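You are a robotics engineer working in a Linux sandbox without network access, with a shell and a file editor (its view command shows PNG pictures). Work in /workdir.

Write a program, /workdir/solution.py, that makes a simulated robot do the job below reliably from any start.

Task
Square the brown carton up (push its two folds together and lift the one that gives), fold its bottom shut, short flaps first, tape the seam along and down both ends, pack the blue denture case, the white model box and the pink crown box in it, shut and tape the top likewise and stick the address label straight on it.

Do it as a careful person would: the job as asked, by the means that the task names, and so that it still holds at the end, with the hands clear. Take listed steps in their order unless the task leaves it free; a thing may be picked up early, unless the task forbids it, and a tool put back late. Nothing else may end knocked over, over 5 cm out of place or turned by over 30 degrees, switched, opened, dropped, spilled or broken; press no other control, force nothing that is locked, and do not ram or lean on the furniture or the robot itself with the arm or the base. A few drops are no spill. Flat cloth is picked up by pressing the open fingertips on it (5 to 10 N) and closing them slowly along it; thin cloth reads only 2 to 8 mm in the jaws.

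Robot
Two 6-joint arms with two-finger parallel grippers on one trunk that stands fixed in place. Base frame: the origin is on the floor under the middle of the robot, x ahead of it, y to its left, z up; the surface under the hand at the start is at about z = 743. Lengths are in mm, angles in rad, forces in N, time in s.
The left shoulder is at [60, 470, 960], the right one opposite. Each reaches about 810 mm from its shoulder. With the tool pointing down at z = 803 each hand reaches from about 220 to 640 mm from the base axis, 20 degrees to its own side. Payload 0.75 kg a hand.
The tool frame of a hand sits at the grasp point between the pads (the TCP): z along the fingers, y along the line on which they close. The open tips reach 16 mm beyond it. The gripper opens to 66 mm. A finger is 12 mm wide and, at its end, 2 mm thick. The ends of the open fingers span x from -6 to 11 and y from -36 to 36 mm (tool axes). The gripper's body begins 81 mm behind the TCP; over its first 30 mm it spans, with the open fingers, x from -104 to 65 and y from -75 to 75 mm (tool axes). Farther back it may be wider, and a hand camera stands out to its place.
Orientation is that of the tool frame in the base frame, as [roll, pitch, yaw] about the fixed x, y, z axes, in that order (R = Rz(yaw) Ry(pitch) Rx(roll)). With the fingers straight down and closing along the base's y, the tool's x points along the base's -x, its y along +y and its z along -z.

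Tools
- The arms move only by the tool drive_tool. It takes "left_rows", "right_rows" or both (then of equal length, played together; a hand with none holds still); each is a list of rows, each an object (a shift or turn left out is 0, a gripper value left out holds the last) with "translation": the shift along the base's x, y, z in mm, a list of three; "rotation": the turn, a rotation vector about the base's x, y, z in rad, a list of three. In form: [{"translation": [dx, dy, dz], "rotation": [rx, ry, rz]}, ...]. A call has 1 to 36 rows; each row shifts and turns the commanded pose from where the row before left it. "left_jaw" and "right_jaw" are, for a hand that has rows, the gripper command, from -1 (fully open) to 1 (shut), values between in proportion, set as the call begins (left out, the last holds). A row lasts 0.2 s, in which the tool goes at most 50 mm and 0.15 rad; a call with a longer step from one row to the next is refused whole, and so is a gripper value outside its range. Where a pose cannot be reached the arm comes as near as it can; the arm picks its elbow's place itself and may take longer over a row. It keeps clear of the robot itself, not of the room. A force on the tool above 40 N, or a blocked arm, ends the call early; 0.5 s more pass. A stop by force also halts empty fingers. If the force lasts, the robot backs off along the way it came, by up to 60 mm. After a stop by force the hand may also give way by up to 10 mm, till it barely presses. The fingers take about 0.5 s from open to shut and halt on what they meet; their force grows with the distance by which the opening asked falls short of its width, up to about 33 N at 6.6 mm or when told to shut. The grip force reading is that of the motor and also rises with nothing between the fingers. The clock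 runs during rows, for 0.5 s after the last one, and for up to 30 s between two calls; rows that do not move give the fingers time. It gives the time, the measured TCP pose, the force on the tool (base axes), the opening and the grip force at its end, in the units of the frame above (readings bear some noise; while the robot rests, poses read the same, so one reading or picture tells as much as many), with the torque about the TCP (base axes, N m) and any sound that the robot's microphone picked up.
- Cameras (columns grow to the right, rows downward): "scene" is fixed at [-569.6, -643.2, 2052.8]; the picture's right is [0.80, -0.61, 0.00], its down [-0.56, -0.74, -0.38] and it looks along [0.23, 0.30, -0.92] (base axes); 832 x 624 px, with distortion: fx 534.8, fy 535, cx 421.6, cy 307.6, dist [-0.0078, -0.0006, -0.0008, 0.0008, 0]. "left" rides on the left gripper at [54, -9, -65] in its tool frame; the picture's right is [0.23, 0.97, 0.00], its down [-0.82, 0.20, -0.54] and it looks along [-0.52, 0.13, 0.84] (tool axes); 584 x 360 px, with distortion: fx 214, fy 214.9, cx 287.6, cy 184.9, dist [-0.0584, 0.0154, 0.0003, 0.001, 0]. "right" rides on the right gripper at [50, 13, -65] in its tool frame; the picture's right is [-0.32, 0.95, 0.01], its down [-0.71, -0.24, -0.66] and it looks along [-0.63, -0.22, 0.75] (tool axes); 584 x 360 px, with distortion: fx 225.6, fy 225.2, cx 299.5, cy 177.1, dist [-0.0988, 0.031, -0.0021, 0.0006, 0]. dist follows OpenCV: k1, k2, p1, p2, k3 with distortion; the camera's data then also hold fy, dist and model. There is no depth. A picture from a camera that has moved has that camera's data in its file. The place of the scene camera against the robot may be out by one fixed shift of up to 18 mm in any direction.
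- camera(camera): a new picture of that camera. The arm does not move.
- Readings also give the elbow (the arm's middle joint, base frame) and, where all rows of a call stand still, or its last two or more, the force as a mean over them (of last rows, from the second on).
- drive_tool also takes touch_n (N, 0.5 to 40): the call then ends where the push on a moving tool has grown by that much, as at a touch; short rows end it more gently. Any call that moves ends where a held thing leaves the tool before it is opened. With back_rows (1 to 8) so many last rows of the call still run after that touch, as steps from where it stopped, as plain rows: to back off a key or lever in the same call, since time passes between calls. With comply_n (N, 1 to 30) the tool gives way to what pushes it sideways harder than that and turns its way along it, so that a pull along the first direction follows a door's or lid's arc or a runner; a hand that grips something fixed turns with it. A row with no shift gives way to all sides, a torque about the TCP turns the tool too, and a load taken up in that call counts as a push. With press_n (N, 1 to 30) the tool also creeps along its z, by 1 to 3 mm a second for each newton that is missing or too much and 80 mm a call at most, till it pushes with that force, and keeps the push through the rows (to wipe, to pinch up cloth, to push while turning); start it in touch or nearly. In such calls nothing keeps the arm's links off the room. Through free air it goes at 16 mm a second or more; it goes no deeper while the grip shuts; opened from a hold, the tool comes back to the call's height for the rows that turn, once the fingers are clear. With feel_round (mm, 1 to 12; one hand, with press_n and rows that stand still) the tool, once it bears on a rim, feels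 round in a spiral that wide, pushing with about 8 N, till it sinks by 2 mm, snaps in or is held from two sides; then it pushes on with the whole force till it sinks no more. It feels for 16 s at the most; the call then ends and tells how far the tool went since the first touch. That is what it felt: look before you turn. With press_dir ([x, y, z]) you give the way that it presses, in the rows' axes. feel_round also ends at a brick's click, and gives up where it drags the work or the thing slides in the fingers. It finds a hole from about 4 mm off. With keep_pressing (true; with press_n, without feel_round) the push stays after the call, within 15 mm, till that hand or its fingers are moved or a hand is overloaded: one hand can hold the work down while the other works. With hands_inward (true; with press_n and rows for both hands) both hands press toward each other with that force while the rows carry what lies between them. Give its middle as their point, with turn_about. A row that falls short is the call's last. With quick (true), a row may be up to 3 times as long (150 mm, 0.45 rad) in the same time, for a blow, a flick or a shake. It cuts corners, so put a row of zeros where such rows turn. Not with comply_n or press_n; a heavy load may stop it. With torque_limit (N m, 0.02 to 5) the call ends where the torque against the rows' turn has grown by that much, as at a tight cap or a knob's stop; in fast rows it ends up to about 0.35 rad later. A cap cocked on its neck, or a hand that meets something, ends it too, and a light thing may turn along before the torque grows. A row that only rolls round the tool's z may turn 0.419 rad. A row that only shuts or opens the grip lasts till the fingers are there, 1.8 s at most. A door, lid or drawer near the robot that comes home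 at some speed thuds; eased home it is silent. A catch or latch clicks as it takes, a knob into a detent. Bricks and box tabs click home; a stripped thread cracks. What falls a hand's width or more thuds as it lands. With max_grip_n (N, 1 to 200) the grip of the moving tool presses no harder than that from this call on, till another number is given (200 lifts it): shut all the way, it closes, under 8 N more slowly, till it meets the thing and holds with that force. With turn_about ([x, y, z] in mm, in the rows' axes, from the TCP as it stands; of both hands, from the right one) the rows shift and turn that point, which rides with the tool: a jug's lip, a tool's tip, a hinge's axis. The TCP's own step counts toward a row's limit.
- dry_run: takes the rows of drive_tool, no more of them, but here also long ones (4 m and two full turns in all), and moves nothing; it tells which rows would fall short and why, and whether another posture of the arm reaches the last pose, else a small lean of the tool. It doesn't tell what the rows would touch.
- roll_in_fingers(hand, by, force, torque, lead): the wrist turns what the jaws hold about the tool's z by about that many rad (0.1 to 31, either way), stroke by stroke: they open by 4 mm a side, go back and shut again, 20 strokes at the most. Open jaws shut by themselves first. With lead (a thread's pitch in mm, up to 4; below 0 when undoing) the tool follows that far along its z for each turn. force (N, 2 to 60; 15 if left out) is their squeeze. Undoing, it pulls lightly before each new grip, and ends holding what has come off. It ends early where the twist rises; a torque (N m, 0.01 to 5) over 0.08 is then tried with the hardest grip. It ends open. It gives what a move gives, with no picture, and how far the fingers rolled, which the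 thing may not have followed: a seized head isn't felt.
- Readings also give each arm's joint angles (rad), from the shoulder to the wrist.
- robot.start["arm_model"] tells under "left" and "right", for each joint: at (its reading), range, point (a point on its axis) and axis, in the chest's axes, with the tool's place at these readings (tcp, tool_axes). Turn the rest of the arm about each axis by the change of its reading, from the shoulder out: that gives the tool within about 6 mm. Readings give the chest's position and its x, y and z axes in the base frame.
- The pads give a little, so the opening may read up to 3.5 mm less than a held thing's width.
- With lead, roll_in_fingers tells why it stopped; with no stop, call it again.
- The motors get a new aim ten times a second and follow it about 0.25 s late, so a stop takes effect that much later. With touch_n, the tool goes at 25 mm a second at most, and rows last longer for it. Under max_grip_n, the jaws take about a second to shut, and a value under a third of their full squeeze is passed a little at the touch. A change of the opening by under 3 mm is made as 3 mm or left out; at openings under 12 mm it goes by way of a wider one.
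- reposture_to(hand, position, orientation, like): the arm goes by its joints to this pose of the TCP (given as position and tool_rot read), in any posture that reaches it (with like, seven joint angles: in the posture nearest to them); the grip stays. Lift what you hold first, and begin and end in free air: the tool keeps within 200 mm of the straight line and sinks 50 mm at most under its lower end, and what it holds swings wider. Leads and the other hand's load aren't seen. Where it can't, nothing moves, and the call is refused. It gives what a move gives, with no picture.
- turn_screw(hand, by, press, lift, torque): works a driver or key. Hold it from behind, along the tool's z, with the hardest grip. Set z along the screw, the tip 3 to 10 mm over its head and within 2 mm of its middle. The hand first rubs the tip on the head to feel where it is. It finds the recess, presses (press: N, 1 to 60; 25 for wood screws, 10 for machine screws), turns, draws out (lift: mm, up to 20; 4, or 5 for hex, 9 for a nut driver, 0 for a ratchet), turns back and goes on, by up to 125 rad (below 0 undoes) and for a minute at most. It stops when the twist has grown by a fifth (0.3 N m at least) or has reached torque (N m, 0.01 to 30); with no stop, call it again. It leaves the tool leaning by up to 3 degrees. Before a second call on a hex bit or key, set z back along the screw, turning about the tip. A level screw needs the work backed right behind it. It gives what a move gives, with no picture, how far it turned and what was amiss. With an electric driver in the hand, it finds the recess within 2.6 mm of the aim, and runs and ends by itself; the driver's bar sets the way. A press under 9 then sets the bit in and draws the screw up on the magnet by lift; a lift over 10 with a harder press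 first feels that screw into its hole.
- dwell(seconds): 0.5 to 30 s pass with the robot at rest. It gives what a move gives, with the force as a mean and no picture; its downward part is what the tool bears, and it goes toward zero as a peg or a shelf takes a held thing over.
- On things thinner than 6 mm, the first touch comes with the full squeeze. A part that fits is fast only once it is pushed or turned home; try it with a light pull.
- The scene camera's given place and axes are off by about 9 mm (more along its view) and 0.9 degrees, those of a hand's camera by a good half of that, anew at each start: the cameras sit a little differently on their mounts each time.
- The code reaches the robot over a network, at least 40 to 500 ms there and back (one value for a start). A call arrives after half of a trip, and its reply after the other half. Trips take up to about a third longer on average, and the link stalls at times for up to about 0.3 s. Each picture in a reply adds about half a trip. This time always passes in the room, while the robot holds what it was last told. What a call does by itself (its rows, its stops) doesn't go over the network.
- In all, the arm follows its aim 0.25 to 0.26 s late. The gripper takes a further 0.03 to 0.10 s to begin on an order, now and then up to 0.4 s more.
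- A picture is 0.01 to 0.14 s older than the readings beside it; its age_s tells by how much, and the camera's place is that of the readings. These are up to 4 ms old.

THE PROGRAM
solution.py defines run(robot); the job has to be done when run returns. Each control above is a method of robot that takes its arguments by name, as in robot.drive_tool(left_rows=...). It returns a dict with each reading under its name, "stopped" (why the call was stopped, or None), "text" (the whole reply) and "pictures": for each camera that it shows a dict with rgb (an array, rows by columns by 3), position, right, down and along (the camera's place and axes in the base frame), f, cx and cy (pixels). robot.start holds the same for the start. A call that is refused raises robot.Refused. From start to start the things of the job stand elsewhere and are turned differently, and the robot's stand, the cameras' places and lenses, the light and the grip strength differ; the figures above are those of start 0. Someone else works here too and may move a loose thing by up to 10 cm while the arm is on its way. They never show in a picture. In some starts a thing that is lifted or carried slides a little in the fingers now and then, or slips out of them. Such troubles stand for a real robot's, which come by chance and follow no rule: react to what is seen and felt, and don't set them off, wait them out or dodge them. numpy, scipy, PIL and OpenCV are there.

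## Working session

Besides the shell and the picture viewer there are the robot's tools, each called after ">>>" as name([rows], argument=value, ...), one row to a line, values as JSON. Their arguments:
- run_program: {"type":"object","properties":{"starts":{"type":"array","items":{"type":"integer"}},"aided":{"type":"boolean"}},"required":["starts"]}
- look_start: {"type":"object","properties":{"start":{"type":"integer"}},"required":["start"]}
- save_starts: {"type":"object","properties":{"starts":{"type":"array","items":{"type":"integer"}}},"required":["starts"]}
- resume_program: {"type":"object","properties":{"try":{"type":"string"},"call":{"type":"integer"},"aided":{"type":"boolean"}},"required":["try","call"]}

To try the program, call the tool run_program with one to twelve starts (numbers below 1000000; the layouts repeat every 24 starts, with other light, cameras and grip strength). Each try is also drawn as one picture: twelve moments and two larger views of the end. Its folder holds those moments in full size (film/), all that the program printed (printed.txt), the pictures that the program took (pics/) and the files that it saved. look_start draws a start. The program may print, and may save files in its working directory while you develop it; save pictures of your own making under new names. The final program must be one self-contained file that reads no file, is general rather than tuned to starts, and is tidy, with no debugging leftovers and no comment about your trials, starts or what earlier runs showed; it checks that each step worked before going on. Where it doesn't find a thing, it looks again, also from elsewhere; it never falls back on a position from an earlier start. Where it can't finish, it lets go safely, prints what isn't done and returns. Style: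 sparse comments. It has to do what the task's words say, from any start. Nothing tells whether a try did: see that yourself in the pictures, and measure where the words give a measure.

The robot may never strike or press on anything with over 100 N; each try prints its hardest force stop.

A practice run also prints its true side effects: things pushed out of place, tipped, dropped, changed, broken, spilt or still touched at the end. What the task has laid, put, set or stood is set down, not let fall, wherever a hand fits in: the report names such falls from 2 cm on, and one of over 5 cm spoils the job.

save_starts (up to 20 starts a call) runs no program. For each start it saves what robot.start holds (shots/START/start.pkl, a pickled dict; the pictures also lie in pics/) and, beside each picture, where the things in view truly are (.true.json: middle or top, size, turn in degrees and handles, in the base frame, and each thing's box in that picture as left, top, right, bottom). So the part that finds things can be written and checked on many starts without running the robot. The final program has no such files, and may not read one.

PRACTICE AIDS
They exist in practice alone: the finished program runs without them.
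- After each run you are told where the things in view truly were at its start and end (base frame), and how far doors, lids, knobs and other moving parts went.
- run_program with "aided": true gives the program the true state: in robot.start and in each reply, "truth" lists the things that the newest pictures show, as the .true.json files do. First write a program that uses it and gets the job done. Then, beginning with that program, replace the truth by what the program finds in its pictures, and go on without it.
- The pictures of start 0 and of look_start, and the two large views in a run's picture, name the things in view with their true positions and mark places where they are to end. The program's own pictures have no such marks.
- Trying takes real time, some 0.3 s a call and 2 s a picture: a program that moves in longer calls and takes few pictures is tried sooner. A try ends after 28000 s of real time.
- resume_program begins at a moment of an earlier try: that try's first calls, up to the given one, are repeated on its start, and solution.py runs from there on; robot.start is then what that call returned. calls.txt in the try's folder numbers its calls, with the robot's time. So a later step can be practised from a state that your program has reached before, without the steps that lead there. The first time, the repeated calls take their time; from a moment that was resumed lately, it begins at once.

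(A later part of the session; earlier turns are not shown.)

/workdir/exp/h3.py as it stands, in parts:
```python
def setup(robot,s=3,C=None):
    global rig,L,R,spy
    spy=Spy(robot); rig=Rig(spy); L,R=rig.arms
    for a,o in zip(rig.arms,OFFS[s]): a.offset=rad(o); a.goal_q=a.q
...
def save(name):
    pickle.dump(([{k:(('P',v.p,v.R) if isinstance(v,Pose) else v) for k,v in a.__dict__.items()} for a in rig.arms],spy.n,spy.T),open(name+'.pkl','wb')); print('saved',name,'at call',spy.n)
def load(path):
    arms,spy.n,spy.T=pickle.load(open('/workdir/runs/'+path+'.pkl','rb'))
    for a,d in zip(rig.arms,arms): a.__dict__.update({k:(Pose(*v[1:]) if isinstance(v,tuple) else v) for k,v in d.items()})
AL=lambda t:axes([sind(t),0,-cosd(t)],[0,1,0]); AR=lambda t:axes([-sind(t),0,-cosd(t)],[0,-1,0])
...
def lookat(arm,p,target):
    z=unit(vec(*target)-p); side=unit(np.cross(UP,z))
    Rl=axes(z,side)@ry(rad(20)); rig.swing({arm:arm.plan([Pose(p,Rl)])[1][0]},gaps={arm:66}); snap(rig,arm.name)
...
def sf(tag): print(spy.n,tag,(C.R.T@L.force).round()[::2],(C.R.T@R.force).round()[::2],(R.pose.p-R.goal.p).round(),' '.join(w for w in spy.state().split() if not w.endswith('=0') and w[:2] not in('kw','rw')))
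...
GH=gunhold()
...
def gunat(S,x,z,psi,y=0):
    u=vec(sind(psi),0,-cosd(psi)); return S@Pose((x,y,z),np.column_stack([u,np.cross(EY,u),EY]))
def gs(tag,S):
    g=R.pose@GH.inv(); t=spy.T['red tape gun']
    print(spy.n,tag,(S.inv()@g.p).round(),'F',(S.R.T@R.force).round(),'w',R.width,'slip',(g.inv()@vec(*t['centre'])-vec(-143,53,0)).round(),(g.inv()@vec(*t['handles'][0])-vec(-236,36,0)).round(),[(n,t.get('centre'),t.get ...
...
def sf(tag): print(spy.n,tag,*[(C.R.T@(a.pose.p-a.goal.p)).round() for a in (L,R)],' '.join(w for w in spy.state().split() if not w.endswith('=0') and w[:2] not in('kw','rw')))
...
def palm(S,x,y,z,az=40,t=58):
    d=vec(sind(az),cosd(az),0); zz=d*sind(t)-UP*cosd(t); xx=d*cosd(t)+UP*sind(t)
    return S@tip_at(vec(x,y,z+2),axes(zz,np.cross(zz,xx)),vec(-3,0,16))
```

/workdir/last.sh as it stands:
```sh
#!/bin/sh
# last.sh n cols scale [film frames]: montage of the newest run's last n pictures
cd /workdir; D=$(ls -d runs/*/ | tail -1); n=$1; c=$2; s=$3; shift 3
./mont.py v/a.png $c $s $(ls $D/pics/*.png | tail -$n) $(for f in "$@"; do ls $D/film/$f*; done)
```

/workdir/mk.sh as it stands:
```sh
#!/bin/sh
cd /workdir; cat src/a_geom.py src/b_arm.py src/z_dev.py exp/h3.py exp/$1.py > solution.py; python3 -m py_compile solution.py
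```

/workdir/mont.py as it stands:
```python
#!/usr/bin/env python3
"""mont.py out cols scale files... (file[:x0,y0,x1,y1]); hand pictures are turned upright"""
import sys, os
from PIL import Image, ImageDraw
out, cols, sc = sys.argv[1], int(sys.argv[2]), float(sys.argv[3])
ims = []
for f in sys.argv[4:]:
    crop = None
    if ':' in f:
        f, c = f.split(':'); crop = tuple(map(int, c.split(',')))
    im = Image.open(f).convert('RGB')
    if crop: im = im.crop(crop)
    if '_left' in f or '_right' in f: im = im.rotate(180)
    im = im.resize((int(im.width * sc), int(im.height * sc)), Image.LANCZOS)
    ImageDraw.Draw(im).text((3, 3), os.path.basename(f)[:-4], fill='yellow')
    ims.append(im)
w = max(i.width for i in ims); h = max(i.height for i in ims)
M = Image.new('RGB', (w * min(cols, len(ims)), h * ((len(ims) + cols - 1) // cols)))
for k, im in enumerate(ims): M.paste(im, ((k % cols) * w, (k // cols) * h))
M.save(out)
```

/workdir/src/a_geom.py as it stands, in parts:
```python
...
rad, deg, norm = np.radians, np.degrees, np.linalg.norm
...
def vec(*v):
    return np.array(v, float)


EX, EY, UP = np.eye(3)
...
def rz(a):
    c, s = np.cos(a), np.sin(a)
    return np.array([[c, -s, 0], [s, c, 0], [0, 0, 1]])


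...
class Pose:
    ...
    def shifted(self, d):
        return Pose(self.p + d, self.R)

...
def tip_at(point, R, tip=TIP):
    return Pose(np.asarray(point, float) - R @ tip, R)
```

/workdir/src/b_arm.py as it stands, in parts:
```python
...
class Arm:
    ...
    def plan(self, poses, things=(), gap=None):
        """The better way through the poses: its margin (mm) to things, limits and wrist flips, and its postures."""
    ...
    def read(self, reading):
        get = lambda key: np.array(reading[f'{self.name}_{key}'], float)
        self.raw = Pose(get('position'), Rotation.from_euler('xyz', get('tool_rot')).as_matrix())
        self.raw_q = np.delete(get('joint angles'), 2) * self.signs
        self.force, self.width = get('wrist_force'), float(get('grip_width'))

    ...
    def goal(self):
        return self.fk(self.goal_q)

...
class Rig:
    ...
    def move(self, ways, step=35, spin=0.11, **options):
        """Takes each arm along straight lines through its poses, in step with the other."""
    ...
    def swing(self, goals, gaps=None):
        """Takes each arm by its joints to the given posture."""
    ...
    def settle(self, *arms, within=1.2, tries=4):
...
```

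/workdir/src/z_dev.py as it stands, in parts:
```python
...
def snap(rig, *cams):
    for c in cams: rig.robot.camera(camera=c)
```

```bash
cd /workdir; cat > exp/e24.py <<'EOF'
def run(robot):
    global GH
    setup(robot); load('044_start3/a'); S=Pose((402,-30,903),rz(rad(-60.6))); GH=Pose(*pickle.load(open('/workdir/runs/044_start3/gh.pkl','rb')))
    G=lambda x,z,psi:gunat(S,x,z,psi)@GH
    F=lambda x,z:{R:S.R@vec(x,0,z+4.5)}
    known=set(spy.T)
    def rep(tag):
        snap(rig,'left'); gs(tag,S); sf(tag); print([t for n,t in spy.now.items() if n not in known])
    rig.move({R:G(-116,-45,-8)},step=5,pushes=F(4,0),hold=3); rep('press')
    rig.move({R:G(-116,0,-15)},step=6,pushes=F(4,2)); rep('up')
    rig.move({R:[G(-112,10,-20),G(-102,14,-25)]},step=5,pushes=F(3,-5)); rep('corner')
    rig.move({R:G(-55,14,-25)},step=7,pushes=F(3,-7)); rep('top'); snap(rig,'scene','right'); save('a')
EOF
./mk.sh e24 && D=dry python3 dry.py
```

```text
[]
[]
    arms 8 at 12/13 [632, 321]
[]
    arms -36 at 6/7 [633, 321]
[]
saved a at call 153
```

>>> resume_program(try="044_start3", call=147, aided=true)

```text
start 3: the program ran to its end; ended at 266 s after 10 calls; force stops 0; side effects: wj carton back bottom is still touched; wj gun is still touched; picture: runs/045_start3/film.png
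truly, at the start (base frame, mm): brown carton middle [384.0, -32.0, 743.0], turned -72.0 degrees; blue denture case middle [373.0, 136.0, 761.0], turned 132.0 degrees; brown carton inside top [347.0, -44.0, 815.0], turned -72.0 degrees; white model box middle [559.0, 181.0, 765.0], turned -59.0 degrees; pink crown box middle [458.0, 172.0, 754.0], turned 147.0 degrees; address label middle [696.0, 163.0, 816.0], turned -87.0 degrees; brown carton back bottom flap middle [351.0, -190.0, 752.0], turned to 0.0 degrees (shut 90.0, open 0.0); brown carton front bottom flap middle [307.0, -57.0, 743.0], turned to 0.0 degrees (shut 90.0, open 0.0); brown carton left bottom flap middle [301.0, -28.0, 749.0], turned to 0.0 degrees (shut 90.0, open 0.0); brown carton back wall middle [428.0, -164.0, 752.0], turned to 178.0 degrees (shut 90.0, open 0.0); brown carton left wall middle [375.0, -3.0, 749.0], turned to 2.0 degrees (shut 90.0, open 0.0); brown carton right bottom flap middle [365.0, -217.0, 745.0], turned to -0.0 degrees (shut 90.0, open 0.0); brown carton left top flap middle [448.0, 21.0, 749.0], turned to 0.0 degrees (shut 90.0, open 0.0); brown carton right wall middle [438.0, -193.0, 745.0], turned to 2.0 degrees (shut 90.0, open 0.0); brown carton back top flap middle [506.0, -139.0, 752.0], turned to 0.0 degrees (shut 90.0, open 0.0); brown carton front top flap middle [461.0, -6.0, 743.0], turned to 0.0 degrees (shut 90.0, open 0.0)
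truly, at the end (base frame, mm): brown carton middle [343.0, -77.0, 858.0], turned -59.0 degrees; brown carton inside top [405.0, -40.0, 897.0], turned -59.0 degrees; white model box middle [559.0, 181.0, 765.0], turned -59.0 degrees; address label middle [696.0, 163.0, 816.0], turned -87.0 degrees; brown carton back bottom flap middle [432.0, -16.0, 903.0], turned to 90.3 degrees (shut 90.0, open 0.0); brown carton right bottom flap middle [436.0, -95.0, 899.0], turned to 90.0 degrees (shut 90.0, open 0.0); brown carton front bottom flap middle [374.0, -59.0, 906.0], turned to 85.9 degrees (shut 90.0, open 0.0); brown carton back wall middle [463.0, 2.0, 858.0], turned to 87.4 degrees (shut 90.0, open 0.0); brown carton right wall middle [456.0, -125.0, 858.0], turned to 92.6 degrees (shut 90.0, open 0.0); brown carton left bottom flap middle [371.0, 20.0, 899.0], turned to 90.0 degrees (shut 90.0, open 0.0); red tape gun middle [376.0, 20.0, 1067.0], turned 119.0 degrees; brown carton right top flap middle [455.0, -125.0, 780.0], turned to 0.2 degrees (shut 90.0, open 0.0); brown carton front top flap middle [344.0, -76.0, 776.0], turned to 1.5 degrees (shut 90.0, open 0.0); carton leaflet middle [752.0, -158.0, 874.0], turned -92.0 degrees; label feeder middle [722.0, 164.0, 779.0], turned -87.0 degrees
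truly, parts that move: brown carton back bottom flap turns from 90 (shut) to 0 (open) degrees: 0 at the start, 0 to 90.3 on the way, 90.3 at the end; brown carton front bottom flap turns from 90 (shut) to 0 (open) degrees: 0 at the start, 0 to 85.9 on the way, 85.9 at the end; brown carton left bottom flap turns from 90 (shut) to 0 (open) degrees: 0 at the start, 0 to 90 on the way, 90 at the end; brown carton back wall turns from 90 (shut) to 0 (open) degrees: 178 at the start, 87.4 to 178 on the way, 87.4 at the end; brown carton left wall turns from 90 (shut) to 0 (open) degrees: 2 at the start, 2 to 2 on the way, 2 at the end; brown carton right bottom flap turns from 90 (shut) to 0 (open) degrees: -0 at the start, -0 to 90 on the way, 90 at the end; brown carton left top flap turns from 90 (shut) to 0 (open) degrees: 0 at the start, 0 to 0 on the way, 0 at the end; brown carton right wall turns from 90 (shut) to 0 (open) degrees: 2 at the start, 2 to 92.6 on the way, 92.6 at the end
149 press [-109.    6.  -50.] F [-14.  14.   1.] w 21.8 slip [1. 1. 0.] [ 1. -0.  0.] []
149 press [-3.  9. -1.] [ 6.  8. -5.] C=[339, -65, 857] y-61 t90 fb=83 ft=4 kb=90 lb=89 rb=89
[]
151 up [-107.    9.    2.] F [-10.  12.   2.] w 21.8 slip [-0.  0.  2.] [-1. -2.  0.] []
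151 up [-3.  9. -1.] [9. 9. 1.] C=[338, -65, 857] y-61 t90 fb=83 ft=4 kb=90 lb=89 rb=89
[]
153 corner [-101.   -1.    5.] F [-10.  11.   2.] w 21.8 slip [2. 2. 2.] [ 2. -1.  1.] []
153 corner [-3.  9. -1.] [ 0.  4. -9.] C=[338, -65, 857] y-61 t90 fb=83 ft=4 kb=90 lb=89 rb=89
[]
155 top [-68.  -6.   9.] F [-7.  8.  2.] w 23.1 slip [-1.  6.  4.] [ 1. -5.  3.] []
155 top [-1.  3. -1.] [-6. -2. -7.] C=[343, -77, 858] y-59 t90 fb=85 ft=1 kb=90 lb=90 rb=90
[]
saved a at call 157
```

```bash
cd /workdir && ./last.sh 6 2 1
```

```text
(no output)
```

View /workdir/v/a.png

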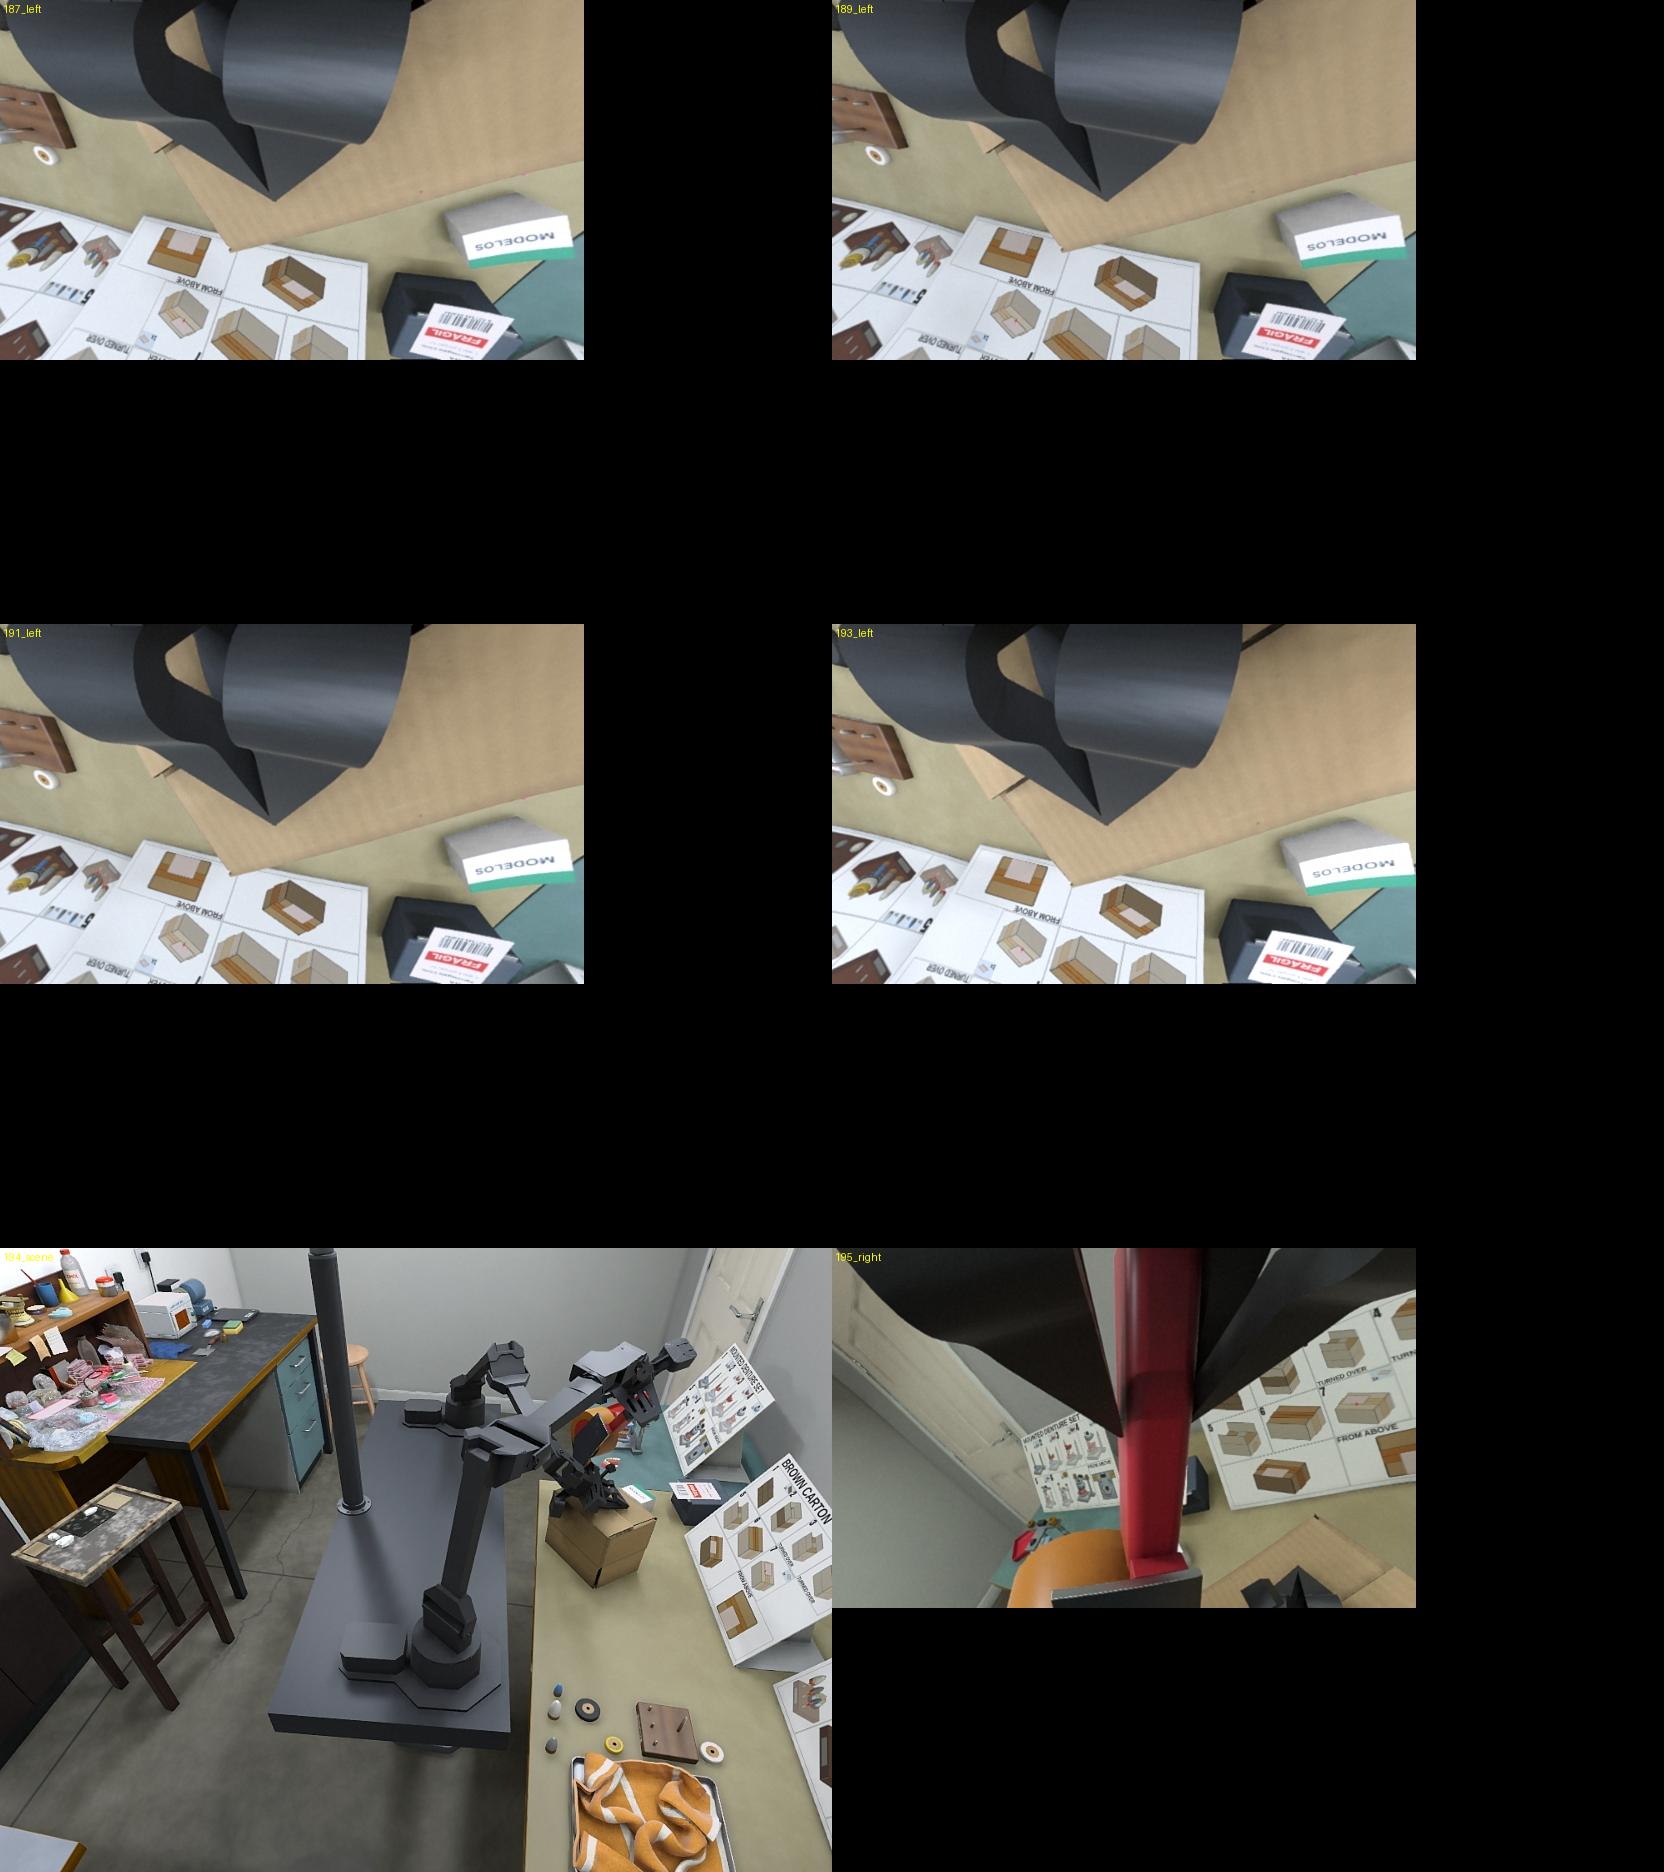

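```bash
cd /workdir && cat > exp/e25.py <<'EOF'
def run(robot):
    global GH
    setup(robot); load('045_start3/a'); S=Pose((405,-40,903),rz(rad(-59))); GH=Pose(*pickle.load(open('/workdir/runs/044_start3/gh.pkl','rb')))
    G=lambda x,z,psi:gunat(S,x,z,psi)@GH
    F=lambda x,z:{R:S.R@vec(x,0,z+4.5)}
    rig.move({R:G(-82,12,-25)},pushes=F(0,-9))
    rig.move({L:[L.goal.shifted(S.R@vec(25,-20,30)),L.goal.shifted(S.R@vec(20,-110,90)),L.goal.shifted(S.R@vec(-120,-130,110))]},pushes={L:0*UP})
    lookat(L,S@vec(-190,-95,10),S@vec(-90,0,-10)); sf('look'); gs('look',S); save('a')
EOF
./mk.sh e25 && D=dry python3 dry.py -v
```

```text
    arms -23 at 0/1 [627, 321]
    right room 0.95 jump 0.03 [49. 11. 68.  9. 58. 25.] end [49. 11. 68.  9. 58. 25.]Traceback (most recent call last):
  File "/workdir/dry.py", line 24, in <module>
    g['run'](Fake())
    ~~~~~~~~^^^^^^^^
  File "solution.py", line 628, in run
    rig.move({L:[L.goal.shifted(S.R@vec(25,-20,30)),L.goal.shifted(S.R@vec(20,-110,90)),L.goal.shifted(S.R@vec(-120,-130,110))]},pushes={L:0*UP})
    ~~~~~~~~^^^^^^^^^^^^^^^^^^^^^^^^^^^^^^^^^^^^^^^^^^^^^^^^^^^^^^^^^^^^^^^^^^^^^^^^^^^^^^^^^^^^^^^^^^^^^^^^^^^^^^^^^^^^^^^^^^^^^^^^^^^^^^^^^^^^^
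  File "solution.py", line 319, in move
    raise Failed(f'the {arm.name} arm does not reach {b.p.round()} {deg(q).round()}')
Failed: the left arm does not reach [ 353. -134. 1007.] [-74.  68.  10.  54.  81. 111.]
```

```bash
cd /workdir && python3 - <<'EOF'
s=open('exp/e25.py').read()
a=s.index("    rig.move({L:[L.goal"); b=s.index("    lookat")
s=s[:a]+"    rig.move({L:[palm(S,50,0,35,az=32),palm(S,20,-110,80,az=65,t=45),palm(S,-120,-140,90,az=65,t=45)]},pushes={L:0*UP})\n"+s[b:]
open('exp/e25.py','w').write(s)
EOF
./mk.sh e25 && D=dry python3 dry.py -v
```

```text
    arms -23 at 0/1 [627, 321]
    right room 0.95 jump 0.03 [49. 11. 68.  9. 58. 25.] end [49. 11. 68.  9. 58. 25.]
    arms -8 at 0/13 [628, 321]
    left room 0.24 jump 0.16 [-71.  56.  38.  57.  71.  97.] end [-84.  10.  98.  46.  49. 106.]
    left room 0.81 jump 0.07 [ -91.   17.  120. -100.  -60.   49.] end [ -91.   17.  120. -100.  -60.   49.]
saved a at call 158
```

>>> resume_program(try="045_start3", call=157, aided=true)

```text
start 3: the program ran to its end; ended at 276 s after 5 calls; force stops 0; side effects: wj gun is still touched; picture: runs/046_start3/film.png
truly, at the start (base frame, mm): brown carton middle [384.0, -32.0, 743.0], turned -72.0 degrees; blue denture case middle [373.0, 136.0, 761.0], turned 132.0 degrees; brown carton inside top [347.0, -44.0, 815.0], turned -72.0 degrees; white model box middle [559.0, 181.0, 765.0], turned -59.0 degrees; pink crown box middle [458.0, 172.0, 754.0], turned 147.0 degrees; address label middle [696.0, 163.0, 816.0], turned -87.0 degrees; brown carton back bottom flap middle [351.0, -190.0, 752.0], turned to 0.0 degrees (shut 90.0, open 0.0); brown carton front bottom flap middle [307.0, -57.0, 743.0], turned to 0.0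 degrees (shut 90.0, open 0.0); brown carton left bottom flap middle [301.0, -28.0, 749.0], turned to 0.0 degrees (shut 90.0, open 0.0); brown carton back wall middle [428.0, -164.0, 752.0], turned to 178.0 degrees (shut 90.0, open 0.0); brown carton left wall middle [375.0, -3.0, 749.0], turned to 2.0 degrees (shut 90.0, open 0.0); brown carton right bottom flap middle [365.0, -217.0, 745.0], turned to -0.0 degrees (shut 90.0, open 0.0); brown carton left top flap middle [448.0, 21.0, 749.0], turned to 0.0 degrees (shut 90.0, open 0.0); brown carton right wall middle [438.0, -193.0, 745.0], turned to 2.0 degrees (shut 90.0, open 0.0); brown carton back top flap middle [506.0, -139.0, 752.0], turned to 0.0 degrees (shut 90.0, open 0.0); brown carton front top flap middle [461.0, -6.0, 743.0], turned to 0.0 degrees (shut 90.0, open 0.0)
truly, at the end (base frame, mm): brown carton middle [302.0, -114.0, 858.0], turned -75.0 degrees; blue denture case middle [381.0, 145.0, 761.0], turned 136.0 degrees; white model box middle [559.0, 181.0, 765.0], turned -59.0 degrees; pink crown box middle [458.0, 172.0, 754.0], turned 147.0 degrees; address label middle [696.0, 163.0, 816.0], turned -87.0 degrees; red tape gun middle [368.0, 20.0, 1049.0], turned 126.0 degrees; brown carton left wall middle [346.0, 3.0, 858.0], turned to 90.0 degrees (shut 90.0, open 0.0); brown carton left bottom flap middle [355.0, -32.0, 901.0], turned to 86.8 degrees (shut 90.0, open 0.0); brown carton left top flap middle [346.0, 3.0, 780.0], turned to -0.0 degrees (shut 90.0, open 0.0); brown carton front bottom flap middle [327.0, -107.0, 927.0], turned to 47.8 degrees (shut 90.0, open 0.0); brown carton back bottom flap middle [414.0, -84.0, 926.0], turned to 50.0 degrees (shut 90.0, open 0.0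); brown carton front top flap middle [302.0, -114.0, 776.0], turned to 1.3 degrees (shut 90.0, open 0.0); brown carton back wall middle [441.0, -77.0, 858.0], turned to 90.0 degrees (shut 90.0, open 0.0); brown carton right bottom flap middle [388.0, -160.0, 901.0], turned to 86.6 degrees (shut 90.0, open 0.0); brown carton right wall middle [397.0, -194.0, 858.0], turned to 90.0 degrees (shut 90.0, open 0.0); brown carton right top flap middle [397.0, -194.0, 780.0], turned to 0.2 degrees (shut 90.0, open 0.0)
truly, parts that move: brown carton back bottom flap turns from 90 (shut) to 0 (open) degrees: 0 at the start, 0 to 90.3 on the way, 50 at the end; brown carton front bottom flap turns from 90 (shut) to 0 (open) degrees: 0 at the start, 0 to 85.9 on the way, 47.8 at the end; brown carton left bottom flap turns from 90 (shut) to 0 (open) degrees: 0 at the start, 0 to 90 on the way, 86.8 at the end; brown carton back wall turns from 90 (shut) to 0 (open) degrees: 178 at the start, 87.4 to 178 on the way, 90 at the end; brown carton left wall turns from 90 (shut) to 0 (open) degrees: 2 at the start, 2 to 92.6 on the way, 90 at the end; brown carton right bottom flap turns from 90 (shut) to 0 (open) degrees: -0 at the start, -0 to 90 on the way, 86.6 at the end; brown carton left top flap turns from 90 (shut) to 0 (open) degrees: 0 at the start, 0 to 0 on the way, -0 at the end; brown carton right wall turns from 90 (shut) to 0 (open) degrees: 2 at the start, 2 to 92.6 on the way, 90 at the end
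162 look [-2.  1. -3.] [ -3.   1. -11.] C=[302, -114, 858] y-75 t90 fb=47 ft=1 kb=50 lb=86 lw=90 rb=86
162 look [-83.  -3.   1.] F [ 0. -1. -2.] w 21.8 slip [ 6. -4. -1.] [ 5. -2.  1.] []
saved a at call 162
```

```bash
cd /workdir && ./last.sh 1 1 1.5
```

```text
(no output)
```

View /workdir/v/a.png

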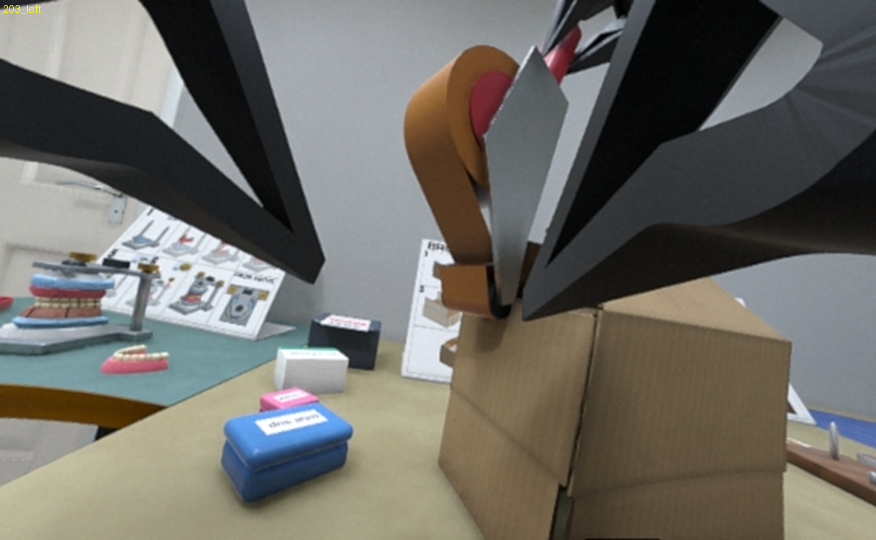

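```bash
cd /workdir; cat mont.py | head -30; for d in runs/03[0-4]_start3; do echo $d; ls $d/pics | grep png | tr '\n' ' '; done; ./mont.py v/a.png 1 5 runs/046_start3/pics/203_left.png:255,110,385,230
```

```text
#!/usr/bin/env python3
"""mont.py out cols scale files... (file[:x0,y0,x1,y1]); hand pictures are turned upright"""
import sys, os
from PIL import Image, ImageDraw
out, cols, sc = sys.argv[1], int(sys.argv[2]), float(sys.argv[3])
ims = []
for f in sys.argv[4:]:
    crop = None
    if ':' in f:
        f, c = f.split(':'); crop = tuple(map(int, c.split(',')))
    im = Image.open(f).convert('RGB')
    if crop: im = im.crop(crop)
    if '_left' in f or '_right' in f: im = im.rotate(180)
    im = im.resize((int(im.width * sc), int(im.height * sc)), Image.LANCZOS)
    ImageDraw.Draw(im).text((3, 3), os.path.basename(f)[:-4], fill='yellow')
    ims.append(im)
w = max(i.width for i in ims); h = max(i.height for i in ims)
M = Image.new('RGB', (w * min(cols, len(ims)), h * ((len(ims) + cols - 1) // cols)))
for k, im in enumerate(ims): M.paste(im, ((k % cols) * w, (k // cols) * h))
M.save(out)
runs/030_start3
000_left.png 000_right.png 000_scene.png 002_right.png 006_right.png 009_right.png 013_right.png 017_right.png 020_right.png runs/031_start3
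000_left.png 000_right.png 000_scene.png 011_right.png 023_left.png 024_right.png 030_left.png 031_right.png 034_left.png 035_right.png 040_left.png 041_right.png runs/032_start3
000_left.png 000_right.png 000_scene.png 010_right.png 018_right.png 029_left.png 030_right.png 036_left.png 037_right.png 040_left.png 041_right.png runs/033_start3
040_left.png runs/034_start3
041_left.png 047_left.png 055_left.png 062_left.png 
```

View /workdir/v/a.png

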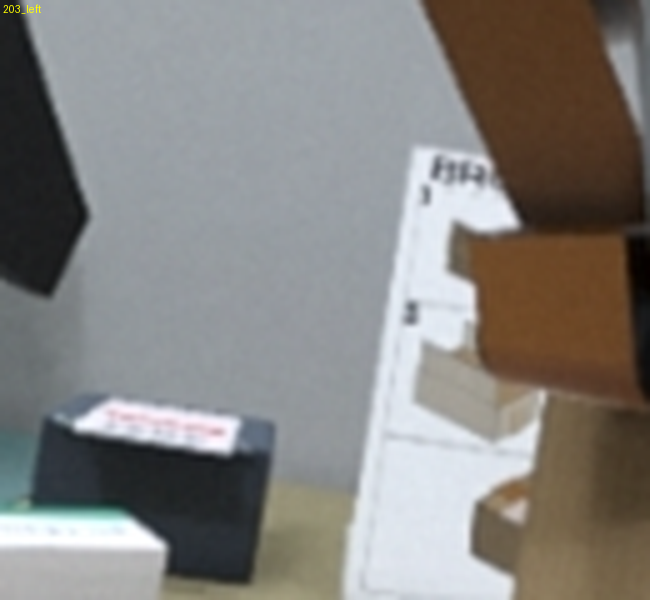

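```bash
cd /workdir && ./mont.py v/a.png 2 1.1 runs/030_start3/pics/0{06,09,13,17}_right.png
```

```text
(no output)
```

View /workdir/v/a.png

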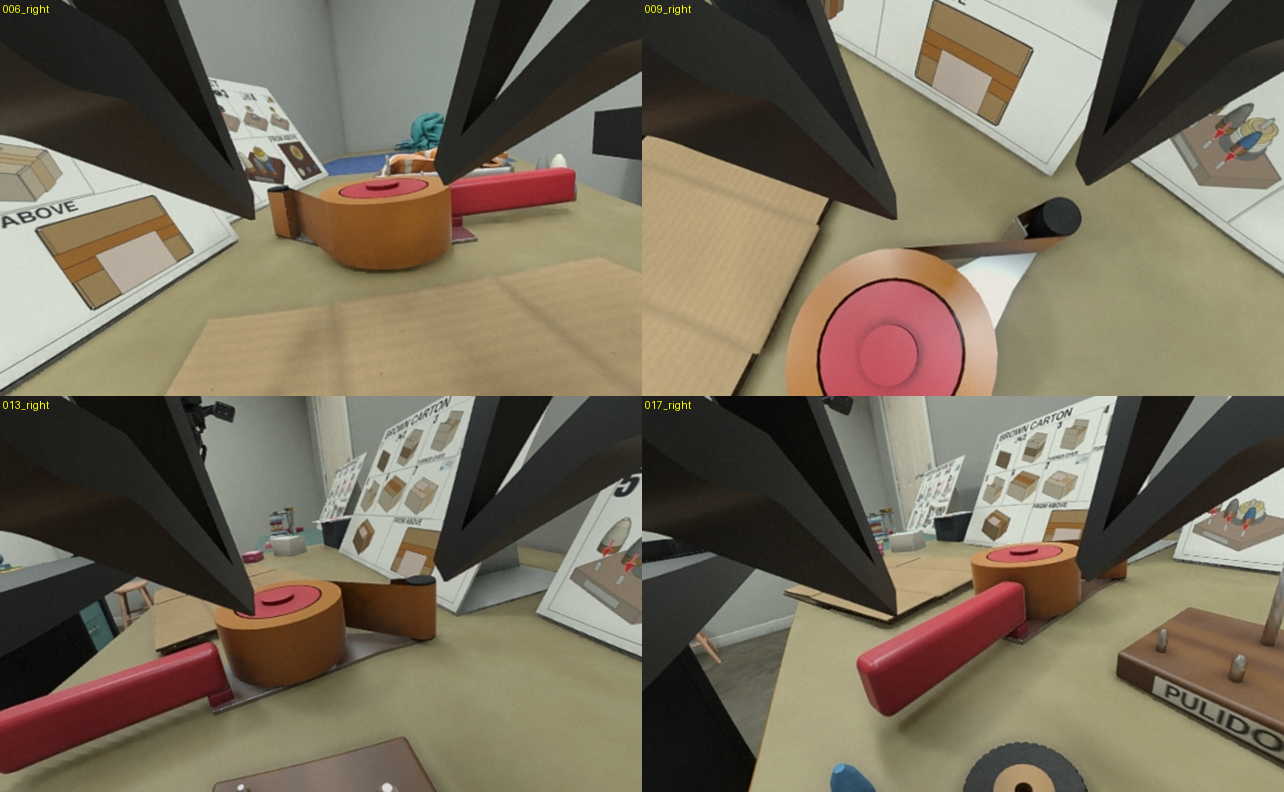

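```bash
cd /workdir && cat > exp/e26.py <<'EOF'
def run(robot):
    global GH
    setup(robot); load('044_start3/g'); S=Pose((411,-29,903),rz(rad(-61))); GH=Pose(*pickle.load(open('/workdir/runs/044_start3/gh.pkl','rb')))
    G=lambda x,z,psi:gunat(S,x,z,psi)@GH
    F=lambda x,z:{R:S.R@vec(x,0,z+4.5)}
    T=lambda z:S@tip_at((-72,0,z+2),AL(36),vec(8,0,16))
    rig.move({L:L.goal.shifted(UP*50)})
    rig.swing({L:L.plan([T(110),T(0)])[1][0]},gaps={L:66})
    rig.move({L:T(55)}); rig.settle(L); rig.move({L:T(18)},step=6,pushes={L:-UP*8}); rig.move({L:T(0)},step=6,pushes={L:-UP*14},gaps={L:36},hold=2)
    known=set(spy.T)
    def rep(tag,c='left'):
        snap(rig,c); gs(tag,S); sf(tag); print([t for n,t in spy.now.items() if n not in known])
    rig.move({R:[G(130,60,-20).shifted(S.R[:,1]*30),G(30,35,-20)]}); rig.settle(R); rep('by'); save('a')
    rig.move({R:G(30,12,-20)},step=5,pushes=F(0,-8),hold=5)
    rig.move({R:G(65,12,-20)},step=6); rep('top')
    rig.move({R:[G(65,12,5),G(98,12,5)]},step=6); rep('top2'); save('b')
    rig.move({R:[G(102,12,-50),G(112,9,-50)]},step=8,pushes=F(0,-5))
    rig.move({R:[G(116,0,-50),G(116,-45,-50)]},step=6,pushes=F(-5,-2)); rep('wall','scene'); save('c')
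    rig.move({R:G(120,-45,-30)},step=8); rep('cut','scene')
    rig.move({R:G(170,-50,-35)},step=8,pushes=F(0,0)); rep('off','scene')
EOF
./mk.sh e26 && D=dry python3 dry.py
```

```text
    arms -8 at 9/10 [634, 321]
[]
saved a at call 135
    arms -6 at 0/5 [635, 321]
    arms 6 at 0/6 [636, 321]
[]
    arms -4 at 18/25 [637, 321]
[]
saved b at call 137
[]
saved c at call 138
[]
[]
```

```bash
cd /workdir && sed -i 's/G(30,35,-20)/G(35,35,-30)/; s/G(30,12,-20)/G(35,12,-30)/; s/G(65,12,-20)/G(70,12,-30)/; s/G(65,12,5),G(98,12,5)/G(72,12,-5),G(100,12,5)/' exp/e26.py && ./mk.sh e26 && D=dry python3 dry.py | grep -v '^\[\]'
```

```text
saved a at call 135
    arms 10 at 17/21 [637, 321]
saved b at call 137
saved c at call 138
```

>>> resume_program(try="044_start3", call=134, aided=true)

```text
start 3: the program ran to its end; ended at 287 s after 28 calls; force stops 0; side effects: wj carton back bottom is still touched; wj carton front bottom is still touched; wj gun is still touched; picture: runs/047_start3/film.png
truly, at the start (base frame, mm): brown carton middle [384.0, -32.0, 743.0], turned -72.0 degrees; blue denture case middle [373.0, 136.0, 761.0], turned 132.0 degrees; brown carton inside top [347.0, -44.0, 815.0], turned -72.0 degrees; white model box middle [559.0, 181.0, 765.0], turned -59.0 degrees; pink crown box middle [458.0, 172.0, 754.0], turned 147.0 degrees; address label middle [696.0, 163.0, 816.0], turned -87.0 degrees; brown carton back bottom flap middle [351.0, -190.0, 752.0], turned to 0.0 degrees (shut 90.0, open 0.0); brown carton front bottom flap middle [307.0, -57.0, 743.0], turned to 0.0 degrees (shut 90.0, open 0.0); brown carton left bottom flap middle [301.0, -28.0, 749.0], turned to 0.0 degrees (shut 90.0, open 0.0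); brown carton back wall middle [428.0, -164.0, 752.0], turned to 178.0 degrees (shut 90.0, open 0.0); brown carton left wall middle [375.0, -3.0, 749.0], turned to 2.0 degrees (shut 90.0, open 0.0); brown carton right bottom flap middle [365.0, -217.0, 745.0], turned to -0.0 degrees (shut 90.0, open 0.0); brown carton left top flap middle [448.0, 21.0, 749.0], turned to 0.0 degrees (shut 90.0, open 0.0); brown carton right wall middle [438.0, -193.0, 745.0], turned to 2.0 degrees (shut 90.0, open 0.0); brown carton back top flap middle [506.0, -139.0, 752.0], turned to 0.0 degrees (shut 90.0, open 0.0); brown carton front top flap middle [461.0, -6.0, 743.0], turned to 0.0 degrees (shut 90.0, open 0.0)
truly, at the end (base frame, mm): brown carton middle [349.0, -63.0, 858.0], turned -61.0 degrees; brown carton inside top [412.0, -29.0, 897.0], turned -61.0 degrees; white model box middle [559.0, 181.0, 765.0], turned -59.0 degrees; address label middle [696.0, 163.0, 816.0], turned -87.0 degrees; brown carton left bottom flap middle [380.0, 29.0, 899.0], turned to 90.0 degrees (shut 90.0, open 0.0); brown carton left wall middle [363.0, 61.0, 858.0], turned to 89.8 degrees (shut 90.0, open 0.0); brown carton back bottom flap middle [444.0, -11.0, 903.0], turned to 90.3 degrees (shut 90.0, open 0.0); brown carton front bottom flap middle [381.0, -46.0, 903.0], turned to 90.3 degrees (shut 90.0, open 0.0); brown carton back wall middle [475.0, 6.0, 858.0], turned to 90.2 degrees (shut 90.0, open 0.0); red tape gun middle [520.0, -217.0, 991.0], turned 118.0 degrees; brown carton left top flap middle [363.0, 61.0, 780.0], turned to -0.0 degrees (shut 90.0, open 0.0); brown carton right bottom flap middle [444.0, -87.0, 899.0], turned to 90.0 degrees (shut 90.0, open 0.0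); brown carton front top flap middle [350.0, -63.0, 776.0], turned to 0.4 degrees (shut 90.0, open 0.0); brown carton right wall middle [462.0, -118.0, 858.0], turned to 89.8 degrees (shut 90.0, open 0.0); brown carton right top flap middle [461.0, -118.0, 780.0], turned to 0.2 degrees (shut 90.0, open 0.0); carton leaflet middle [752.0, -158.0, 874.0], turned -92.0 degrees
truly, parts that move: brown carton back bottom flap turns from 90 (shut) to 0 (open) degrees: 0 at the start, 0 to 90.4 on the way, 90.3 at the end; brown carton front bottom flap turns from 90 (shut) to 0 (open) degrees: 0 at the start, 0 to 90.3 on the way, 90.3 at the end; brown carton left bottom flap turns from 90 (shut) to 0 (open) degrees: 0 at the start, 0 to 90 on the way, 90 at the end; brown carton back wall turns from 90 (shut) to 0 (open) degrees: 178 at the start, 90.1 to 178 on the way, 90.2 at the end; brown carton left wall turns from 90 (shut) to 0 (open) degrees: 2 at the start, 2 to 89.8 on the way, 89.8 at the end; brown carton right bottom flap turns from 90 (shut) to 0 (open) degrees: -0 at the start, -0 to 90 on the way, 90 at the end; brown carton left top flap turns from 90 (shut) to 0 (open) degrees: 0 at the start, 0 to 0 on the way, -0 at the end; brown carton right wall turns from 90 (shut) to 0 (open) degrees: 2 at the start, 2 to 89.9 on the way, 89.8 at the end
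150 by [37.  4. 37.] F [  0.  -9. -10.] w 21.8 slip [ 2. -2. -4.] [ 3. -3.  2.] []
150 by [-1.  1.  1.] [1. 1. 2.] C=[349, -63, 858] y-61 t90 fb=90 kb=90 lb=90 lw=89 rb=90
[]
saved a at call 150
   #151 heard: rip
   #152 heard: rip
153 top [60. -3. 12.] F [-2. -7. -2.] w 21.8 slip [ 1. -0. -2.] [ 1. -2.  3.] []
153 top [-1.  2.  1.] [-5. -1. -2.] C=[349, -63, 858] y-61 t90 fb=90 kb=90 lb=90 lw=89 rb=90
[]
   #154 heard: rip
155 top2 [96.  1. 12.] F [ 4. -8. -2.] w 21.8 slip [-1.  1. -4.] [-1.  0.  1.] []
155 top2 [-1.  2.  1.] [-3. -1.  0.] C=[349, -63, 858] y-61 t90 fb=90 kb=90 lb=90 lw=89 rb=90
[]
saved b at call 155
   #156 heard: rip
158 wall [100.  -8. -52.] F [ 3. -0.  0.] w 22.4 slip [  3. -12.   5.] [ 2. -5.  4.] []
158 wall [-1.  2.  1.] [-19.  -3.  -4.] C=[349, -63, 858] y-61 t90 fb=90 kb=90 lb=90 lw=89 rb=90
[]
saved c at call 158
160 cut [110.  -2. -47.] F [ 4.  1. -6.] w 22.4 slip [  2. -11.   5.] [ 0. -2.  3.] []
160 cut [-1.  2.  1.] [-13.  -3.  -1.] C=[349, -63, 858] y-61 t90 fb=90 kb=90 lb=90 lw=89 rb=90
[]
   #161 heard: snap
162 off [173.  -1. -52.] F [-4. -8. -6.] w 22.8 slip [  3. -11.   5.] [ 1. -3.  4.] []
162 off [-1.  2.  1.] [ 0. -0. -0.] C=[349, -63, 858] y-61 t90 fb=90 kb=90 lb=90 lw=89 rb=90
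[]
```

```bash
cd /workdir && D=$(ls -d runs/*/ | tail -1); ./mont.py v/a.png 3 0.8 $(ls $D/pics/*left.png | tail -3); ./mont.py v/b.png 3 2.2 $(for f in $(ls $D/pics/*scene.png | tail -3); do echo $f:500,190,712,360; done); python3 -c "
from PIL import Image
a,b=Image.open('v/a.png'),Image.open('v/b.png');M=Image.new('RGB',(max(a.width,b.width),a.height+b.height));M.paste(a);M.paste(b,(0,a.height));M.save('v/a.png')"
```

```text
(no output)
```

View /workdir/v/a.png

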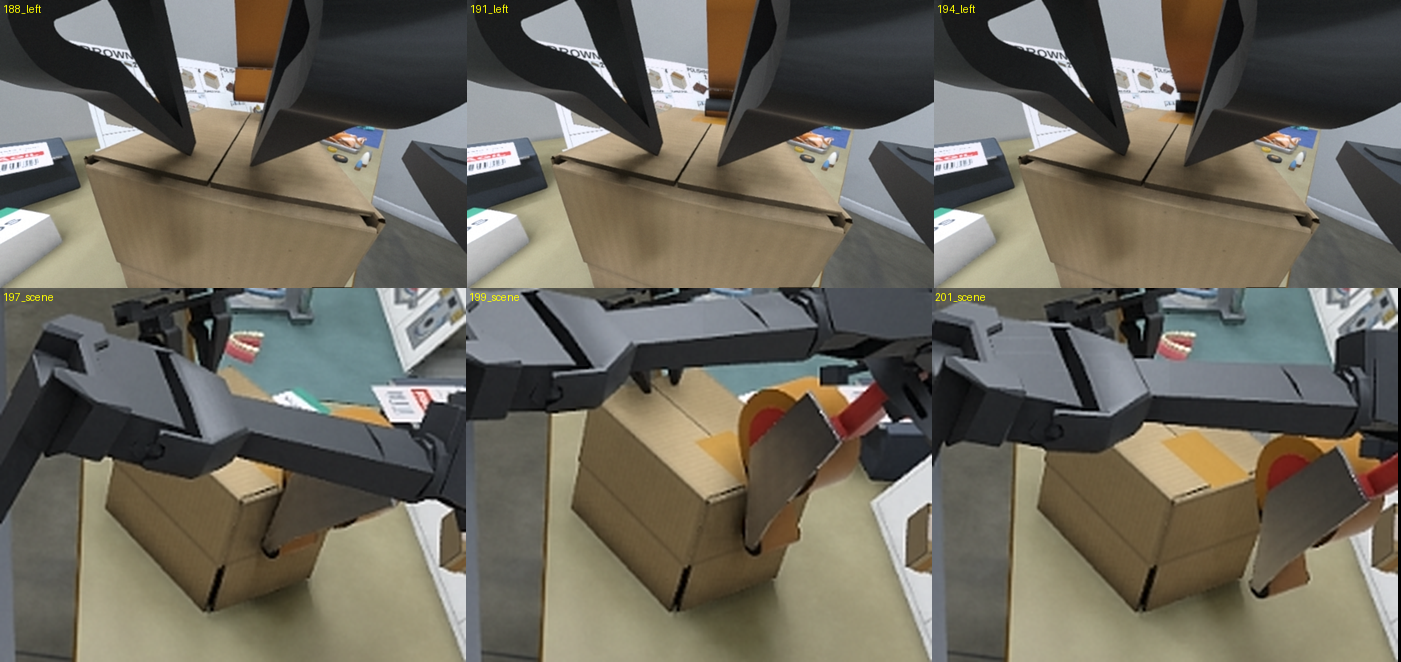

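```bash
cd /workdir; D=runs/047_start3; ./mont.py v/a.png 3 5 $(for f in $(ls $D/pics/*scene.png | tail -3); do echo $f:585,240,675,335; done); tail -32 $D/calls.txt | cut -c1-150 | head -5
```

```text
131 234.9 s camera
132 237.3 s reposture_to
133 239.2 s drive_tool
134 240.3 s drive_tool
135 241.4 s drive_tool
```

View /workdir/v/a.png

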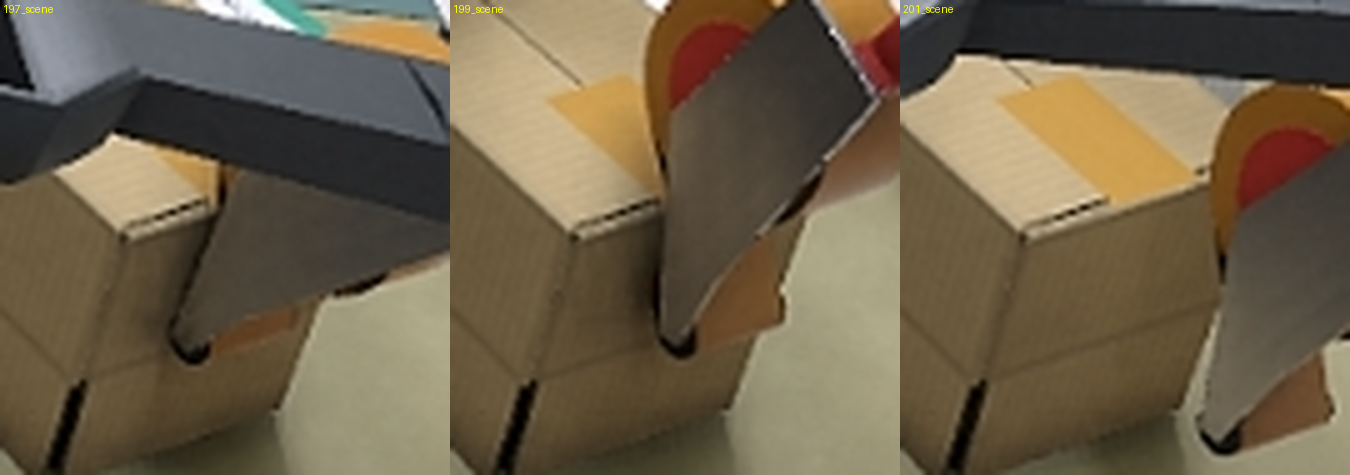

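```bash
cd /workdir && cat > sat.py <<'EOF'
#!/usr/bin/env python3
"""sat.py scale files[:crop] : pictures beside their (R-B)/(R+B) maps -> v/a.png"""
import sys,cv2,numpy as np
out=[]
for f in sys.argv[2:]:
    c=None
    if ':' in f: f,c=f.split(':'); c=list(map(int,c.split(',')))
    im=cv2.imread(f)
    if c: im=im[c[1]:c[3],c[0]:c[2]]
    if 'scene' not in f: im=im[::-1,::-1]
    a=cv2.GaussianBlur(im.astype('f'),(0,0),.7); s=(a[...,2]-a[...,0])/(a[...,2]+a[...,0]+5)
    m=cv2.applyColorMap(np.clip((s-.1)/.45*255,0,255).astype('u1'),cv2.COLORMAP_JET)
    out.append(cv2.resize(np.hstack([im,m]),None,fx=float(sys.argv[1]),fy=float(sys.argv[1]),interpolation=cv2.INTER_CUBIC))
cv2.imwrite('v/a.png',np.vstack(out))
EOF
chmod +x sat.py; ./sat.py 4 runs/047_start3/pics/201_scene.png:585,240,675,335
```

```text
(no output)
```

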